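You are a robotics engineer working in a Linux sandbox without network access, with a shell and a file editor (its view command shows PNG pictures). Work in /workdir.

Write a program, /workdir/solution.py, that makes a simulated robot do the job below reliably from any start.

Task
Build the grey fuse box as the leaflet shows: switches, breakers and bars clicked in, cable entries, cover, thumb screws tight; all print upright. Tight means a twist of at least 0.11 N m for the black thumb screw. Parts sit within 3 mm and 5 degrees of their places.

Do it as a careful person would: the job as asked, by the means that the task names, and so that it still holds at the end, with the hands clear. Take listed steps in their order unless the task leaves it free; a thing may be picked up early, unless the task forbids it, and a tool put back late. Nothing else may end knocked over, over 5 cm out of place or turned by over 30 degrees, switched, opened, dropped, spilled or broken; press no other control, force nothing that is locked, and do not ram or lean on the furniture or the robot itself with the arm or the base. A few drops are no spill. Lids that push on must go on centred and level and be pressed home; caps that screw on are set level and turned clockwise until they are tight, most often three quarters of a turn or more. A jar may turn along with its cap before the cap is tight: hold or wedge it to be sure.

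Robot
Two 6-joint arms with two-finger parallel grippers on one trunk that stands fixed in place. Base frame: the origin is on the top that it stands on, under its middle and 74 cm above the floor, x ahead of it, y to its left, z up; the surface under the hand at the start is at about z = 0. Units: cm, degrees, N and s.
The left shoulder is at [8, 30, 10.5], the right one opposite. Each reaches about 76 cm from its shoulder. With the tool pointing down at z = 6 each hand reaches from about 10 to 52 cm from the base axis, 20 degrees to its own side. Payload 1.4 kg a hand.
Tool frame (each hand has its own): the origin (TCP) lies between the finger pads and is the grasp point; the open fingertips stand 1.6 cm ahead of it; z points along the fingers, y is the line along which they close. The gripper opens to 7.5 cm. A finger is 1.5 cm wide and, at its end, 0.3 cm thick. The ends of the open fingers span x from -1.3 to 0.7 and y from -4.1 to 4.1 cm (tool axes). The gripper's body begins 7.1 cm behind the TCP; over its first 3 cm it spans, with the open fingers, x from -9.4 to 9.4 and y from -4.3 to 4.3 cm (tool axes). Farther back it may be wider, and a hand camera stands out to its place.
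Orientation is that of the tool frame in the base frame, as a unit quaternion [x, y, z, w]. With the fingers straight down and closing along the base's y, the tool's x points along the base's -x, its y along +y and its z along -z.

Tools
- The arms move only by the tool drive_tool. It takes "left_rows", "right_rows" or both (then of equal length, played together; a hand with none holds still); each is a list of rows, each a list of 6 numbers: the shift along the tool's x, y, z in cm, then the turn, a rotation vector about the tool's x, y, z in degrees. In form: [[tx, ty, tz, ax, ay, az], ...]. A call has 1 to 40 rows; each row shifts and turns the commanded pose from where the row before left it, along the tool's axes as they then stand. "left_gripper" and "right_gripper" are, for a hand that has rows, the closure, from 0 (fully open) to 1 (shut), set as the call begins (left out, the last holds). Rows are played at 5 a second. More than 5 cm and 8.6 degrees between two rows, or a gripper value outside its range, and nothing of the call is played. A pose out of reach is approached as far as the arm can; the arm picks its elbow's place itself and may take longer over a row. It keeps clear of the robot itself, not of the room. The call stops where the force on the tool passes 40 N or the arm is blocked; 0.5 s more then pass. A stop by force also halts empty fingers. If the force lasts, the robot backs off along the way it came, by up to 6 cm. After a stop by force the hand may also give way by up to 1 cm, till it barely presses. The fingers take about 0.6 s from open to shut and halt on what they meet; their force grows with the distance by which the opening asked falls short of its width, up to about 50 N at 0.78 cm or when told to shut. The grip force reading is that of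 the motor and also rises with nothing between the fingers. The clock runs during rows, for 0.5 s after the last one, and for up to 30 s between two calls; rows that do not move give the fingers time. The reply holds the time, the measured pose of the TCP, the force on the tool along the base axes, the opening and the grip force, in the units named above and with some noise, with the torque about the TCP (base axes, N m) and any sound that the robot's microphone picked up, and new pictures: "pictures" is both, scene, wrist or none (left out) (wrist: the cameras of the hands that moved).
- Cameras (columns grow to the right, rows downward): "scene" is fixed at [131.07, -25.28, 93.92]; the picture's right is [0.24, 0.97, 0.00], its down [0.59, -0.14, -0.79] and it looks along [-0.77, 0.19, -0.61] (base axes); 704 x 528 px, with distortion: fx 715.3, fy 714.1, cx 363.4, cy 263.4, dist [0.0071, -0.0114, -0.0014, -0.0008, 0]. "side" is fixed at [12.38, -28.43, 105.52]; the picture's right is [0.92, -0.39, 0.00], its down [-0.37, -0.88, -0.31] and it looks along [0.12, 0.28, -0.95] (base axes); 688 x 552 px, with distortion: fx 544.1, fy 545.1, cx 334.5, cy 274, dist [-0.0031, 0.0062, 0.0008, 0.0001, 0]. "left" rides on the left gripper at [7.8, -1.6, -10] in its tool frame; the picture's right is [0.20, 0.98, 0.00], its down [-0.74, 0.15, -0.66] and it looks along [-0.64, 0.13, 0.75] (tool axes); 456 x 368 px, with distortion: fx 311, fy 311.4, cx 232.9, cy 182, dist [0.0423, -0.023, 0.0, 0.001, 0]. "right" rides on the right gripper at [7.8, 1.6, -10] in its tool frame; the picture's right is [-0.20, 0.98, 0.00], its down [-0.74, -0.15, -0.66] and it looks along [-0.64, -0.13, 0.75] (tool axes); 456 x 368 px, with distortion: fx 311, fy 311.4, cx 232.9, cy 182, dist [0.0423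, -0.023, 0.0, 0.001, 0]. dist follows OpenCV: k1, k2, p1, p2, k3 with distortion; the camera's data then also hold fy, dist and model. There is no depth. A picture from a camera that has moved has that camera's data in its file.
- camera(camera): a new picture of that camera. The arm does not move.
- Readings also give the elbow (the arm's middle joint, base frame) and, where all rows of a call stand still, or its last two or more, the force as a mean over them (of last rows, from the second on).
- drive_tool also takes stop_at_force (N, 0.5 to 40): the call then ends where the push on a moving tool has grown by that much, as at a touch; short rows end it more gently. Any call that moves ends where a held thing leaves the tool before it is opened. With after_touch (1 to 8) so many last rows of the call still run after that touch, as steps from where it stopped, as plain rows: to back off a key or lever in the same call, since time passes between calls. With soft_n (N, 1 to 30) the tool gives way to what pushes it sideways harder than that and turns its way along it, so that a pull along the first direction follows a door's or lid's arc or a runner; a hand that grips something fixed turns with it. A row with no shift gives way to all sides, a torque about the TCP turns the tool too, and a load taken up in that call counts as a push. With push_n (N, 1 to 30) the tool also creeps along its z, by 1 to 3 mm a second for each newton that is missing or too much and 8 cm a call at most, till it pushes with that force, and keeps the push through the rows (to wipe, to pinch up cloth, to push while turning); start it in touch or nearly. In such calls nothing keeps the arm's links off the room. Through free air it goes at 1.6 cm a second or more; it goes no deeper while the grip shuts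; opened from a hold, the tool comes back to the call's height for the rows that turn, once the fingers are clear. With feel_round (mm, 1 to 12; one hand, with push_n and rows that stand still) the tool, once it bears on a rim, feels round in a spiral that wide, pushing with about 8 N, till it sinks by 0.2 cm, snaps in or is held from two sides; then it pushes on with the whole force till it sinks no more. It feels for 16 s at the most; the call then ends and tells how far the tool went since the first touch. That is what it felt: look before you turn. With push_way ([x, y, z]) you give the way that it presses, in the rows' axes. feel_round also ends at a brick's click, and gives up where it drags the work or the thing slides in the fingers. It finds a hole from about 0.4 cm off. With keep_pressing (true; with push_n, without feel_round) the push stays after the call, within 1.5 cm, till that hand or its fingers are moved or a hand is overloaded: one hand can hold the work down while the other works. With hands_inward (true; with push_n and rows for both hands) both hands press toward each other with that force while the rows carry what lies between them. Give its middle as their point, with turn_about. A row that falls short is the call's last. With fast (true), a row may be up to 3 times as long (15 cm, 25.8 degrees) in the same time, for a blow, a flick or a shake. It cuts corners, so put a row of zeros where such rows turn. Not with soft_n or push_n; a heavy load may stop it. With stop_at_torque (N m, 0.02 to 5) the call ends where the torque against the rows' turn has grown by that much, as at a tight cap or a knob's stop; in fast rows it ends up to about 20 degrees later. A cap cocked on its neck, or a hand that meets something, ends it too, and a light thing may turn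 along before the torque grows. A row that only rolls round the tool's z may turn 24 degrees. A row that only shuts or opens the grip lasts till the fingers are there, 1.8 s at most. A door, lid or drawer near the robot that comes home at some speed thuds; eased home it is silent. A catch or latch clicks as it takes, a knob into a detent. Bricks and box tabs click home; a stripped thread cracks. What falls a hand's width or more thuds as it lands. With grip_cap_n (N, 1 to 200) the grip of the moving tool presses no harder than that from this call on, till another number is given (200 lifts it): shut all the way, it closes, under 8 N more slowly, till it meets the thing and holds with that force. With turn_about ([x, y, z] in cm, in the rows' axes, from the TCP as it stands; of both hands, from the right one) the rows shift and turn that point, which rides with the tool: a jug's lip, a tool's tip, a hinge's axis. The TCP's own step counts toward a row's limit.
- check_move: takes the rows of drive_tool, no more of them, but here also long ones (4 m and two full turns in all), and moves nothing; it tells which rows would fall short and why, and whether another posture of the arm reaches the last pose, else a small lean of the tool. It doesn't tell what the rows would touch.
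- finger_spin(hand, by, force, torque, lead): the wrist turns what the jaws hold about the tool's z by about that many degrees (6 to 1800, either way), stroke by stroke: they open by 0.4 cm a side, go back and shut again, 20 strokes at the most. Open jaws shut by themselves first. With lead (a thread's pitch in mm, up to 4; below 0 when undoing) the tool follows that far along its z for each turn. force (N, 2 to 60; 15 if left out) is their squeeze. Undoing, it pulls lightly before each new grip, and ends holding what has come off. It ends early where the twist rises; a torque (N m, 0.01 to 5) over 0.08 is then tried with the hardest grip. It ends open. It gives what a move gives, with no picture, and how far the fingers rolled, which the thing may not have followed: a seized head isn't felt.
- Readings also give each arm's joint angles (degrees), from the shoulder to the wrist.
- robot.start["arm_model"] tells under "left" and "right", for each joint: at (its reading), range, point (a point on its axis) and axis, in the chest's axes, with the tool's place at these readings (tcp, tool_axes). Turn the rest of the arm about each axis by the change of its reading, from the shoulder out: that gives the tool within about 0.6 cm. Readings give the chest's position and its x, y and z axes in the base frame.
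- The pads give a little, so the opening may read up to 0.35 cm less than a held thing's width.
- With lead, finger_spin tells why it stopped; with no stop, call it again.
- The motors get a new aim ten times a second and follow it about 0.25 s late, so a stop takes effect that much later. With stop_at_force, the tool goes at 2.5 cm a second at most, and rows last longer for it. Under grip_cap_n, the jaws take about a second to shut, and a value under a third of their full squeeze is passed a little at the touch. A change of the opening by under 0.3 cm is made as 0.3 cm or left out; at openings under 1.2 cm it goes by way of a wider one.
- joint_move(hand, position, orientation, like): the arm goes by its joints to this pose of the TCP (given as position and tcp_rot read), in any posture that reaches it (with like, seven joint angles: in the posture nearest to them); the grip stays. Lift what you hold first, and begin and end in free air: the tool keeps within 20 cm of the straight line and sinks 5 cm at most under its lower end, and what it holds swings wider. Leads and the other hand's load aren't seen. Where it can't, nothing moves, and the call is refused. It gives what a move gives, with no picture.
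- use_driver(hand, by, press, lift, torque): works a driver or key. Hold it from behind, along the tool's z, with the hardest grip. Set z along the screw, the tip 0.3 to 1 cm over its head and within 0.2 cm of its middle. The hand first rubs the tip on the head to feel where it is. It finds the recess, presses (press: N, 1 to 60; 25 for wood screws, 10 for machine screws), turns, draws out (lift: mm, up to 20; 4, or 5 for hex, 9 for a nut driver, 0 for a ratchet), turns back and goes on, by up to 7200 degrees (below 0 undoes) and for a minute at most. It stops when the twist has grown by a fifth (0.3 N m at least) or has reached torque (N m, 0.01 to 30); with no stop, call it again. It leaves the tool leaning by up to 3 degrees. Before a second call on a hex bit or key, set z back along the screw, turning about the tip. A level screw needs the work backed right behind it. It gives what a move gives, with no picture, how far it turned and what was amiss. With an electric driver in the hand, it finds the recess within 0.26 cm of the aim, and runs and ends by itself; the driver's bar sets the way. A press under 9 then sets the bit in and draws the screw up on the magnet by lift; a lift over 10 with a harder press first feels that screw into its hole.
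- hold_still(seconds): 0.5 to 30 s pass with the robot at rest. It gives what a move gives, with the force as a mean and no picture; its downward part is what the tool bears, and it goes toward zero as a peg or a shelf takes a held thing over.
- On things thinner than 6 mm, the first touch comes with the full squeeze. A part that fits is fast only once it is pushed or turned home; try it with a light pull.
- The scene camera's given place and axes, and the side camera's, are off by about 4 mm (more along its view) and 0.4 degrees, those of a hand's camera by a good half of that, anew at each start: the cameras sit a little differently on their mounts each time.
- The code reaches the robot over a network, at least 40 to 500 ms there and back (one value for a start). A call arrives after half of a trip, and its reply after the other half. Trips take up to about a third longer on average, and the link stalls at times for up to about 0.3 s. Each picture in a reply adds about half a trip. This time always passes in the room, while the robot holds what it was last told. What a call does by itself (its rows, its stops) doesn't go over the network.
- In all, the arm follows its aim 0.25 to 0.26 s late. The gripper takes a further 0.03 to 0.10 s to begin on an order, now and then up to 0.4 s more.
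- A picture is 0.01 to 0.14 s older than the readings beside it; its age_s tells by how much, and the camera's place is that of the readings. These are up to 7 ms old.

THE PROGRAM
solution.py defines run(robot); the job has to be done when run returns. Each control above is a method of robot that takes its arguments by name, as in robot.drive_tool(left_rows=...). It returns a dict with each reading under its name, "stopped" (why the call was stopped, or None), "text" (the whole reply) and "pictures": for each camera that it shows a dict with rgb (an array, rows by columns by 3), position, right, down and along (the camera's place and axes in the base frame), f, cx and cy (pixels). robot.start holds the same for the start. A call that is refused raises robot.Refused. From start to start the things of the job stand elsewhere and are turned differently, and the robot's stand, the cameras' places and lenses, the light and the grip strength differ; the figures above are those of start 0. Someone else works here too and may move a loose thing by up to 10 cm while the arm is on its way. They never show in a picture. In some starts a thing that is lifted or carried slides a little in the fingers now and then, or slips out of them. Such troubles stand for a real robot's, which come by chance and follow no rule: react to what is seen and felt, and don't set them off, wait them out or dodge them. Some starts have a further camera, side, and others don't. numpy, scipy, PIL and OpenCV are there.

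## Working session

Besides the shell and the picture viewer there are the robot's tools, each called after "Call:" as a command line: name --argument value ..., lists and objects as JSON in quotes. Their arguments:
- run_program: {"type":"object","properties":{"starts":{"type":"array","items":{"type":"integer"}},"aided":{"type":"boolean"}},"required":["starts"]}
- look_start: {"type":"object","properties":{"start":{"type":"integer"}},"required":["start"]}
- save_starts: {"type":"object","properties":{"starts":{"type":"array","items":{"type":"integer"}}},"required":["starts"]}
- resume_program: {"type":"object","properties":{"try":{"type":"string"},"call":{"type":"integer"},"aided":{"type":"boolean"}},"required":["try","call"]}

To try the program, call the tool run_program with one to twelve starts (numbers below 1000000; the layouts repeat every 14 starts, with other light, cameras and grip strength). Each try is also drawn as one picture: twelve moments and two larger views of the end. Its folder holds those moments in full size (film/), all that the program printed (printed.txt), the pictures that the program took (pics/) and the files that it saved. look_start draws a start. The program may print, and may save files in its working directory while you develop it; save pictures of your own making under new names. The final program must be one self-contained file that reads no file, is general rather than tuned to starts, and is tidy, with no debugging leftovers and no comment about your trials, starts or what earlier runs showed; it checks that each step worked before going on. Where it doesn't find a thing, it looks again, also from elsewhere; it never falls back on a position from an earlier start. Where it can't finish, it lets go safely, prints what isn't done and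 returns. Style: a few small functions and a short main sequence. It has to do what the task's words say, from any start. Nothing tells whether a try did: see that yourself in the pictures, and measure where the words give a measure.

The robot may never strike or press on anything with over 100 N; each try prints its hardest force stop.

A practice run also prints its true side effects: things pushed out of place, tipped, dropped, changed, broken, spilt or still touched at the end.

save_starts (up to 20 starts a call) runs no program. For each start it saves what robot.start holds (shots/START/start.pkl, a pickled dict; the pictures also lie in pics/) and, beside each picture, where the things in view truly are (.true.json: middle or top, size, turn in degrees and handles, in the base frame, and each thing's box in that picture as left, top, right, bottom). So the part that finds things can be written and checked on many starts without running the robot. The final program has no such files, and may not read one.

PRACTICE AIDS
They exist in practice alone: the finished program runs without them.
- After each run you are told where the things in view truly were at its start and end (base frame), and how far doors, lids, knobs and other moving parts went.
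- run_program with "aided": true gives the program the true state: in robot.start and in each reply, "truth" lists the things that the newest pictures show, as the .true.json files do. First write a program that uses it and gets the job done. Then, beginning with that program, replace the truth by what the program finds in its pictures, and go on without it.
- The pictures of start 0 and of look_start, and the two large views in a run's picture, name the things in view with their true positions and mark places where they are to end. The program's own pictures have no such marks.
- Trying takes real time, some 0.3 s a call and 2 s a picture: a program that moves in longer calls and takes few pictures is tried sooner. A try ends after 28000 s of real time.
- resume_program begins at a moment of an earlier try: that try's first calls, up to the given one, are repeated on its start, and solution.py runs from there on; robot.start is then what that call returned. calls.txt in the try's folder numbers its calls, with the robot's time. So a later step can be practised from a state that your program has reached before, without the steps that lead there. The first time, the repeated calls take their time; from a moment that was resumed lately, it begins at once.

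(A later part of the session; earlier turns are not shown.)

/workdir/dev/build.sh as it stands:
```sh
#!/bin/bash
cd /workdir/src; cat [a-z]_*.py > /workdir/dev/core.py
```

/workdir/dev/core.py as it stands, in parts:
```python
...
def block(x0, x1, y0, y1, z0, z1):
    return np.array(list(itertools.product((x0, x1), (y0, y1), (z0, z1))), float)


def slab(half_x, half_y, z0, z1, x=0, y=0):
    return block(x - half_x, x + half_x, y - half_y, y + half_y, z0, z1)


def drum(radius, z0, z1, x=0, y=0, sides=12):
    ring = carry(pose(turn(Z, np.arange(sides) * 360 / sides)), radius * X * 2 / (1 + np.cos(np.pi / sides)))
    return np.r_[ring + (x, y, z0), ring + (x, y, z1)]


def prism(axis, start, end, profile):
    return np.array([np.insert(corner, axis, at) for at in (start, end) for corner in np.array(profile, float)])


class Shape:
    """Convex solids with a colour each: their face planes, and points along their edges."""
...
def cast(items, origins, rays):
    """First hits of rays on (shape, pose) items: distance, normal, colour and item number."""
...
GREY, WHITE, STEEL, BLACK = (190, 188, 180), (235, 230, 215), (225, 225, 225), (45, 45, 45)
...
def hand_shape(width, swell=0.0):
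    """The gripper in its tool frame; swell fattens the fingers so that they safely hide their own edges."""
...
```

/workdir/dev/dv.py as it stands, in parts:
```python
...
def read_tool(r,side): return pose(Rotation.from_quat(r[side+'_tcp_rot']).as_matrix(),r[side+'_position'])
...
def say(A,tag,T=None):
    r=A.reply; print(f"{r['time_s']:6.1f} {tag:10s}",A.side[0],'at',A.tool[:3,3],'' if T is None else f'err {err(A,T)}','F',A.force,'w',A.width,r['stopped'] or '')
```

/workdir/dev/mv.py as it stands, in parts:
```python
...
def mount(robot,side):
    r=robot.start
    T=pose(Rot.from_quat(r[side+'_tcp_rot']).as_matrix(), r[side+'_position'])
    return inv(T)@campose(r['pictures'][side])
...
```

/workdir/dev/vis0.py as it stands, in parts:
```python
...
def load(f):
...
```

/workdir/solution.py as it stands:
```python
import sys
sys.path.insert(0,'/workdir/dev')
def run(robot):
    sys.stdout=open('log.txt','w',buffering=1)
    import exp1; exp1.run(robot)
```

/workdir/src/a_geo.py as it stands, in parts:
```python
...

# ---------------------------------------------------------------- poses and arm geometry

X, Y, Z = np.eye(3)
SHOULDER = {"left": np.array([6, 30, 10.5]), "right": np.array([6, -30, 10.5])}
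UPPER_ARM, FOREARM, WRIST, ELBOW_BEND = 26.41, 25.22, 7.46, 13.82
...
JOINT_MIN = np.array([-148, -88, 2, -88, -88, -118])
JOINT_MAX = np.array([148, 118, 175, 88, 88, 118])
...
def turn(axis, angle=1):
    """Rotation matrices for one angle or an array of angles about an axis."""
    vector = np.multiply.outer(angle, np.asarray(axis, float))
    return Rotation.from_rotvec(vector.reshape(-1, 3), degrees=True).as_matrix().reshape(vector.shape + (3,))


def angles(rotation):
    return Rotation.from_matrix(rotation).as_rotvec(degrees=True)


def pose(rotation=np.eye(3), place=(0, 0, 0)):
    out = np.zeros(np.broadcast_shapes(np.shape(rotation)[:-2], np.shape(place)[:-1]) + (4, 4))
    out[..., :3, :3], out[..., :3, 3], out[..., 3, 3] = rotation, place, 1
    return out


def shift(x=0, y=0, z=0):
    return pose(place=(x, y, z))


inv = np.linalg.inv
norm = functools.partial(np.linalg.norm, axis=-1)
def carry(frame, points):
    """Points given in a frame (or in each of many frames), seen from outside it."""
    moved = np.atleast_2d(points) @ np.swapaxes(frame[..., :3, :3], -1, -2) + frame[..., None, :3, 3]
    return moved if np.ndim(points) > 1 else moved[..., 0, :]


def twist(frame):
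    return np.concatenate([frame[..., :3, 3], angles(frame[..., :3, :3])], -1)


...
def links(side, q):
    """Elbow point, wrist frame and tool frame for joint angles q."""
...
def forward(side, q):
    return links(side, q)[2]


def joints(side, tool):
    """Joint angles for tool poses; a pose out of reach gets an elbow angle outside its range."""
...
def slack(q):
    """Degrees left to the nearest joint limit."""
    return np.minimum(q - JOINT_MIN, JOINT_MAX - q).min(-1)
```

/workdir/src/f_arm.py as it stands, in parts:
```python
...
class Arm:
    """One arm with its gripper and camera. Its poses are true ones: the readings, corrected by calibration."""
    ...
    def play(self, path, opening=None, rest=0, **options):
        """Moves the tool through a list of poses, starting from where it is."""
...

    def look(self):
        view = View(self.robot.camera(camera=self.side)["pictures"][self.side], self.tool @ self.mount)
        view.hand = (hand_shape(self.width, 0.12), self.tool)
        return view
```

```bash
cd /workdir
cd src; cat > e_room.py <<'E'
# ---------------------------------------------------------------- keeping clear

def skin(corners, spacing):
    """Points spread over the surface of a convex solid."""
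    cloud = [corners]
    for a, b, c in corners[ConvexHull(corners).simplices]:
        count = int(2 * max(norm(b - a), norm(c - a)) / spacing) + 1
        u, v = np.triu_indices(count + 1)
        cloud.append(a + np.outer(u, b - a) / count + np.outer(count - v, c - a) / count)
    cloud = np.concatenate(cloud)
    return np.r_[corners, cloud[np.unique(np.round(cloud / spacing), axis=0, return_index=True)[1]]]


@functools.cache
def hand_cloud(side, width):
    """Surface points of a gripper and its camera; the bulky parts carry a margin."""
    eye = -1.6 if side == "left" else 1.6
    fingers = [skin(corners, 0.3 if corners[:, 2].max() > 1 else 0.6) for corners, _ in hand_shape(width).solids[1:]]
    bulk = (block(-9.6, 1, -4.7, 4.7, -10, -6.2), drum(3.4, -20, -10, -4.4), slab(2.5, 2.3, -13.5, -8.3, 8, eye), block(-3, 7, -2, 2, -14, -11))
    return np.concatenate(fingers + [skin(corners, 1.0) for corners in bulk])


WRIST_CLOUD = np.r_[skin(drum(3.6, -10.5, 3.5)[:, ::-1], 1.5), skin(slab(4, 4.5, -11, 0), 2.0)]


def arm_cloud(side, q, width, load=None):
    """Surface points of the wrist, the hand and its load, for one or many sets of joint angles."""
    _, wrist, tool = links(side, q)
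    cloud = hand_cloud(side, width) if load is None else np.r_[hand_cloud(side, width), load]
    return np.concatenate([carry(tool, cloud), carry(wrist, WRIST_CLOUD)], -2)


def folds_up(side, q):
    """Whether the hand or its camera comes near the arm's own links."""
    elbow, wrist, tool = links(side, q)
    points = carry(tool, np.array([[8, 0, -11], [0, 0, 0], [-8, 0, -7], [0, 5, -6], [0, -5, -6]]))
    near = False
    for start, end, keep in ((SHOULDER[side], elbow, 7.0), (elbow, carry(wrist, -WRIST * Z), 6.0)):
        way, away = (end - start)[..., None, :], points - start[..., None, :]
        share = np.clip((away * way).sum(-1) / norm(way) ** 2, 0, 1)
        near = near | (norm(away - share[..., None] * way).min(-1) < keep)
    return near


class Relief:
    """A height map of the bench with the given (shape, pose) items on it."""
    CELL, CORNER, SIZE = 0.2, np.array([-20, -70]), np.array([500, 700])
    MARGINS = (0.1, 0.2, 0.4, 0.6, 1.0, 2.0)

    def __init__(self, items):
        self.height = np.zeros(self.SIZE, np.float32)
        for shape, place in items:
            cells, tops = self.stamp(shape, place.round(3).tobytes())
            self.height[cells] = np.maximum(self.height[cells], tops)
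        self.layers = []
        for margin in self.MARGINS:
            disc = cv2.getStructuringElement(cv2.MORPH_ELLIPSE, (2 * int(margin / self.CELL + 0.01) + 1,) * 2)
            self.layers.append((cv2.dilate(self.height, disc) + margin).ravel())

    @classmethod
    @functools.lru_cache(60)
    def stamp(cls, shape, place):
        place = np.frombuffer(place).reshape(4, 4)
        cells = cls.cells(carry(place, shape.corners))
        window = tuple(slice(low, high + 1) for low, high in zip(cells.min(0), cells.max(0)))
        spots = (np.moveaxis(np.mgrid[window], 0, -1) + 0.5) * cls.CELL + cls.CORNER
        tops = [99 - cast([(shape, place)], np.c_[row, np.full(len(row), 99)], np.tile(-Z, (len(row), 1)))[0] for row in spots]
        return window, np.float32(tops)

    @classmethod
    def cells(cls, points):
        return np.clip(((points[..., :2] - cls.CORNER) / cls.CELL).astype(int), 0, cls.SIZE - 1)

    def under(self, points):
        cells = self.cells(points)
        return self.height[cells[..., 0], cells[..., 1]]

    def room(self, clouds):
        """The widest of the margins that each cloud of points keeps; 0 where it touches."""
        index = self.cells(clouds) @ (self.SIZE[1], 1)
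        return np.max([(clouds[..., 2] > layer[index]).all(-1) * margin for margin, layer in zip(self.MARGINS, self.layers)], 0)


def raised(side, q, height):
    """A posture about so much higher; the hand leans outward where it has to."""
    higher = joints(side, shift(z=height) @ forward(side, q))
    higher = higher if higher[2] > 20 else q - (0, 1.2 * height, 0, 0, 0, 0)
    return np.clip(higher, np.minimum(JOINT_MIN + 4, q), np.maximum(JOINT_MAX - 4, q))


def sweep(side, start, goal, step=4.0):
    """Postures from start (left out) to goal, each a row's length from the one before."""
    move = twist(inv(forward(side, np.linspace(start, goal, 9)[:-1])) @ forward(side, np.linspace(start, goal, 9)[1:]))
    count = int(8 * max(norm(move[:, :3]).max() / step, norm(move[:, 3:]).max() / 8.2)) + 1
    return np.linspace(start, goal, count + 1)[1:]


def route(side, start, goal, relief, width, load=None):
    """A way between two postures that rises just enough to pass over everything."""
    def room(path):
        return (relief.room(arm_cloud(side, path, width, load)) * ~folds_up(side, path)).min()

    def ladder(q):
        rungs = [(0, q, 2.0)]
        for height in (2, 4, 6, 9, 12, 16):
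            rungs.append((height, raised(side, q, height), min(rungs[-1][2], room(raised(side, q, height)[None]))))
        return rungs

    best = -np.inf, None
    for up, down in sorted(itertools.product(ladder(start), ladder(goal)), key=lambda pair: pair[0][0] + pair[1][0]):
        free = room(np.r_[[up[1]], sweep(side, up[1], down[1], 2.0)])
        merit = free - 3 * (min(up[2], down[2]) == 0)
        if merit > best[0]:
            best = merit, up, down
        if merit >= 2:
            break
    merit, up, down = best
    if merit <= 0:
        raise Trouble("no clear way for the arm")
    legs = [(start, up[1], 2.5)] * (up[0] > 0) + [(up[1], down[1], 4.0)] + [(down[1], goal, 2.5)] * (down[0] > 0)
    return np.concatenate([sweep(side, *leg) for leg in legs])


def viewpoints(arm, target, distance, relief, pixel=(228, 95)):
    """Clear postures from which the hand camera shows a point; steep views and short ways first."""
    heading = np.degrees(np.arctan2(*(target - SHOULDER[arm.side])[1::-1]))
    spin, lean, roll = np.array(list(itertools.product(range(-105, 106, 15), range(-30, 61, 6), (-20, 0, 20)))).T
    axes = turn(Z, heading) @ turn(X, roll) @ turn(Y, 180 - lean) @ turn(Z, spin)
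    ray = arm.mount[:3, :3] @ np.r_[(np.array(pixel) - (233, 182)) / 311, 1]
    ray /= norm(ray)
    q = joints(arm.side, pose(axes, target - axes @ (arm.mount[:3, 3] + distance * ray)))
    cost = np.degrees(np.arccos(-(axes @ ray)[:, 2])) + 0.15 * np.abs(q - arm.q).max(1) + 0.1 * np.abs(roll)
    for index in np.argsort(cost):
        if slack(q[index]) > 4 and not folds_up(arm.side, q[index]) and relief.room(arm_cloud(arm.side, q[index], arm.width)) >= 2:
            yield q[index]


E
python - <<'E'
s=open('/workdir/src/a_geo.py').read()
s=s.replace('''# ---------------------------------------------------------------- poses and arm geometry
''','''
class Trouble(Exception):
    """A step did not work."""


# ---------------------------------------------------------------- poses and arm geometry
''')
open('/workdir/src/a_geo.py','w').write(s)
s=open('/workdir/src/f_arm.py').read()
s=s.replace('''    def look(self):''','''    def travel(self, goal, relief, load=None, **options):
        path = route(self.side, self.q, goal, relief, self.width, load)
        return self.play(forward(self.side, path), **options)

    def look(self):''')
open('/workdir/src/f_arm.py','w').write(s)
E
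../dev/build.sh; cat > /workdir/dev/exp2.py <<'E'
from dv import *
UNKNOWN=[(Shape([(block(8,58,-46,48,0,9.3),GREY),(prism(1,-34,20,[(50,0),(64,27),(80,27),(80,0)]),GREY),(drum(6,0,16,6,30),GREY),(drum(6,0,16,6,-30),GREY),(drum(5.5,0,60),GREY)],5),pose())]
SURVEY={'left':[(44,34,2),(28,30,4),(44,18,2),(34,5,2),(14,12,1)],'right':[(14,-36,1),(22,-22,1),(42,-26,3),(35,-4,2),(13,-8,1)]}
HOME={'left':np.array([20,-25,105,70,0,0.]),'right':np.array([-20,-25,105,70,0,0.])}
def shot(A,n=[0]):
    r=A.robot.camera(camera=A.side); n[0]+=1
    pickle.dump(dict(side=A.side,read=A.read,width=A.width,mount=A.mount,pic=r['pictures'][A.side],truth=r.get('truth')),open('v%03d.pkl'%n[0],'wb'))
def run(robot):
    arms=[Arm(robot,s) for s in('left','right')]; rel=Relief(UNKNOWN)
    for A in arms:
        A.play(forward(A.side,sweep(A.side,A.q,raised(A.side,A.q,6))))
        A.travel(HOME[A.side],rel); say(A,'home')
    for A in arms:
        for p in SURVEY[A.side]:
            t=time.process_time(); q=next(viewpoints(A,np.array(p,float),28,rel)); A.travel(q,rel); say(A,str(p),forward(A.side,q)); print(q,time.process_time()-t); shot(A)
        if A.side=='right':
            A.travel(joints(A.side,tool([33,-10,20],10,35)),rel); shot(A)
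        A.travel(HOME[A.side],rel)
E
sed -i 's/exp1/exp2/g' /workdir/solution.py; cat > /workdir/dev/fake.py <<'E'
"""kinematic stand-in for the robot"""
from dv import *
class Fake:
    class Refused(Exception): pass
    def __init__(s,n=0):
        s.start=pickle.load(open(f'/workdir/shots/{n}/start.pkl','rb')); s.r=dict(s.start,stopped=None,time_s=0)
    def drive_tool(s,**k):
        s.r=dict(s.r)
        for side in('left','right'):
            T=read_tool(s.r,side)
            for row in k.get(side+'_rows',[]):
                assert norm(row[:3])<5 and norm(row[3:])<8.6,row
                T=T@pose(turn(row[3:]),row[:3]); s.r['time_s']+=.2
            s.r[side+'_position']=T[:3,3]; s.r[side+'_tcp_rot']=Rotation.from_matrix(T[:3,:3]).as_quat()
            if side+'_gripper' in k: s.r[side+'_gripper_width']=7.5*(1-k[side+'_gripper'])
        s.r['time_s']+=.7
        return s.r
    def camera(s,camera): return s.start
E
mkdir -p /tmp/w; cd /tmp/w; PYTHONPATH=/workdir/dev OMP_NUM_THREADS=1 python -c "
import fake,exp2; exp2.run(fake.Fake())"
```

```text
Traceback (most recent call last):
  File "<string>", line 2, in <module>
    import fake,exp2; exp2.run(fake.Fake())
    ^^^^^^^^^^^^^^^^
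  File "/workdir/dev/fake.py", line 2, in <module>
    from dv import *
  File "/workdir/dev/dv.py", line 2, in <module>
    from core import *
  File "/workdir/dev/core.py", line 10, in <module>
    import cv2
ModuleNotFoundError: No module named 'cv2'
```

```bash
cd /tmp/w; echo $PYTHONPATH; cat > /workdir/dev/py <<'E'
#!/bin/bash
export OMP_NUM_THREADS=1 OPENBLAS_NUM_THREADS=1 PYTHONPATH=/workdir/dev:$PYTHONPATH
exec python "$@"
E
chmod +x /workdir/dev/py; /workdir/dev/py -c "
import fake,exp2; exp2.run(fake.Fake())"
```

```text
   3.0 home       l at [26.8  37.57 21.59]  F [ 0.3 -0.1 -0.8] w 7.5 
   6.4 home       r at [ 26.8  -37.57  21.59]  F [ 1.9 -0.3  1.1] w 7.5 
   9.9 (44, 34, 2) l at [42.12 35.45 17.45] err [ 0.  0.  0. -0. -0.  0.] F [ 0.3 -0.1 -0.8] w 7.5 
[ 25.17  13.09  85.63  75.9   22.6  -89.03] 0.013596420000000053
  11.8 (28, 30, 4) l at [26.28 26.26 19.08] err [ 0.  0.  0. -0.  0. -0.] F [ 0.3 -0.1 -0.8] w 7.5 
[   1.81  -26.24  111.11   83.14    0.38 -103.23] 0.011926450000000033
  13.5 (44, 18, 2) l at [42.85 20.08 17.45] err [ 0.  0.  0. -0.  0.  0.] F [ 0.3 -0.1 -0.8] w 7.5 
[  0.77  16.56  81.24  76.46  22.51 -89.97] 0.011217179999999938
  15.2 (34, 5, 2) l at [33.81  7.37 17.45] err [ 0. -0.  0.  0.  0.  0.] F [ 0.3 -0.1 -0.8] w 7.5 
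[-22.21  11.7   87.33  75.75  22.63 -88.62] 0.011312619999999995
  17.1 (14, 12, 1) l at [14.08 15.63 16.21] err [-0.  0.  0.  0.  0.  0.] F [ 0.3 -0.1 -0.8] w 7.5 
[-19.37 -27.04 124.72  83.89  26.61 -61.15] 0.011779269999999897Traceback (most recent call last):
  File "<string>", line 2, in <module>
    import fake,exp2; exp2.run(fake.Fake())
                      ~~~~~~~~^^^^^^^^^^^^^
  File "/workdir/dev/exp2.py", line 15, in run
    t=time.process_time(); q=next(viewpoints(A,np.array(p,float),28,rel)); A.travel(q,rel); say(A,str(p),forward(A.side,q)); print(q,time.process_time()-t); shot(A)
                             ~~~~^^^^^^^^^^^^^^^^^^^^^^^^^^^^^^^^^^^^^^^^
StopIteration
```

```bash
cd /workdir/src; python - <<'E'
s=open('e_room.py').read()
s=s.replace('''    spin, lean, roll = np.array(list(itertools.product(range(-105, 106, 15), range(-30, 61, 6), (-20, 0, 20)))).T
''','''    choices = itertools.product(range(-135, 136, 15), range(-30, 61, 6), (-20, 0, 20), (0.85, 1, 1.2))
    spin, lean, roll, scale = np.array(list(choices)).T
''').replace("target - axes @ (arm.mount[:3, 3] + distance * ray)))","target - axes @ arm.mount[:3, 3] - distance * scale[:, None] * (axes @ ray)))")
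s=s.replace("+ 0.1 * np.abs(roll)\n    for index in np.argsort(cost):\n        if slack(q[index]) > 4 and not folds_up(arm.side, q[index]) and relief","+ 0.1 * np.abs(roll) + 60 * np.abs(scale - 1)\n    usable = (slack(q) > 4) & ~folds_up(arm.side, q)\n    for index in np.argsort(cost):\n        if usable[index] and relief")
open('e_room.py','w').write(s)
E
../dev/build.sh; cd /tmp/w;  /workdir/dev/py -c "
import fake,exp2; exp2.run(fake.Fake())" 2>&1 | tail -12
```

```text
   3.0 home       l at [26.8  37.57 21.59]  F [ 0.3 -0.1 -0.8] w 7.5 
   6.4 home       r at [ 26.8  -37.57  21.59]  F [ 1.9 -0.3  1.1] w 7.5 
   9.9 (44, 34, 2) l at [42.12 35.45 17.45] err [-0. -0. -0.  0. -0.  0.] F [ 0.3 -0.1 -0.8] w 7.5 
[ 25.17  13.09  85.63  75.9   22.6  -89.03] 0.019612350000000056
  11.6 (28, 30, 4) l at [25.66 32.07 15.1 ] err [ 0.  0.  0.  0. -0. -0.] F [ 0.3 -0.1 -0.8] w 7.5 
[ 40.97 -24.35 126.13  76.93  26.63 -82.54] 0.018146580000000023
  13.7 (44, 18, 2) l at [42.34 20.75 17.3 ] err [-0. -0.  0. -0. -0. -0.] F [ 0.3 -0.1 -0.8] w 7.5 
[   2.24    7.46   94.49   66.62   24.24 -105.9 ] 0.018146949999999995
  15.2 (34, 5, 2) l at [33.61  8.19 17.3 ] err [-0. -0.  0. -0.  0.  0.] F [ 0.3 -0.1 -0.8] w 7.5 
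[ -20.5     2.91   99.43   66.89   24.53 -104.28] 0.018113060000000014
  17.1 (14, 12, 1) l at [14.08 15.63 16.21] err [-0.  0.  0. -0.  0.  0.] F [ 0.3 -0.1 -0.8] w 7.5 
[-19.37 -27.04 124.72  83.89  26.61 -61.15] 0.017698439999999982
```

```bash
cd /workdir/src; python - <<'E'
s=open('e_room.py').read()
i=s.index('def viewpoints')
s=s[:i]+'''def viewpoints(arm, target, distance, relief):
    """Clear postures from which the hand camera shows a point above the fingers; steep views come first."""
    heading = np.degrees(np.arctan2(*(target - SHOULDER[arm.side])[1::-1]))
    choices = itertools.product(range(-135, 136, 15), range(-30, 61, 6), (-30, -15, 0, 15, 30), (0.85, 1, 1.2), (-0.35, 0, 0.35))
    spin, lean, roll, scale, aside = np.array(list(choices)).T
    axes = turn(Z, heading) @ turn(X, roll) @ turn(Y, 180 - lean) @ turn(Z, spin)
    ray = (axes @ arm.mount[:3, :3] @ (np.outer(aside, X) + (0, -0.28, 1))[..., None])[..., 0]
    ray /= norm(ray)[:, None]
    q = joints(arm.side, pose(axes, target - axes @ arm.mount[:3, 3] - distance * scale[:, None] * ray))
    cost = np.degrees(np.arccos(-ray[:, 2])) + 0.15 * np.abs(q - arm.q).max(1) + 0.1 * np.abs(roll) + 60 * (np.abs(scale - 1) + np.abs(aside))
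    usable = (slack(q) > 4) & ~folds_up(arm.side, q)
    for index in np.argsort(cost):
        if usable[index] and relief.room(arm_cloud(arm.side, q[index], arm.width)) >= 2:
            yield q[index]


'''
open('e_room.py','w').write(s)
E
../dev/build.sh; cd /tmp/w;  /workdir/dev/py -c "
import fake,exp2; exp2.run(fake.Fake())" 2>&1 | tail -14
```

```text
  15.0 (34, 5, 2) l at [33.15  7.22 17.45] err [ 0.  0.  0.  0. -0. -0.] F [ 0.3 -0.1 -0.8] w 7.5 
[ -24.68    1.24   99.38   65.73   19.03 -107.6 ] 0.0458885
  16.9 (14, 12, 1) l at [14.14 14.37 16.45] err [ 0. -0.  0. -0. -0.  0.] F [ 0.3 -0.1 -0.8] w 7.5 
[-26.14 -31.83 125.24  81.66  22.77 -83.49] 0.045304249999999935
  23.3 (14, -36, 1) r at [ 17.33 -39.46  17.07] err [-0.  0. -0. -0. -0. -0.] F [ 1.9 -0.3  1.1] w 7.5 
[-67.3  -41.53 123.42  82.46  -9.    75.81] 0.05016487999999997
  25.0 (22, -22, 1) r at [ 24.3  -26.9   16.88] err [ 0.  0. -0.  0.  0.  0.] F [ 1.9 -0.3  1.1] w 7.5 
[-24.95 -42.75 130.86  72.13 -23.04  87.55] 0.048203060000000075
  26.7 (42, -26, 3) r at [ 40.   -27.05  18.55] err [ 0. -0.  0.  0. -0.  0.] F [ 1.9 -0.3  1.1] w 7.5 
[-11.01  -1.43  99.53  68.35 -19.09 107.33] 0.044502799999999954
  28.6 (35, -4, 2) r at [33.98 -6.02 17.55] err [ 0.  0.  0.  0.  0. -0.] F [ 1.9 -0.3  1.1] w 7.5 
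[ 26.04   3.93  96.35  65.65 -18.73 108.88] 0.045518079000000045
  30.5 (13, -8, 1) r at [ 13.15 -10.25  16.55] err [ 0. -0. -0. -0. -0.  0.] F [ 1.9 -0.3  1.1] w 7.5 
[ 40.94 -26.87 122.74  75.74 -21.79  92.6 ] 0.04549704999999993
```

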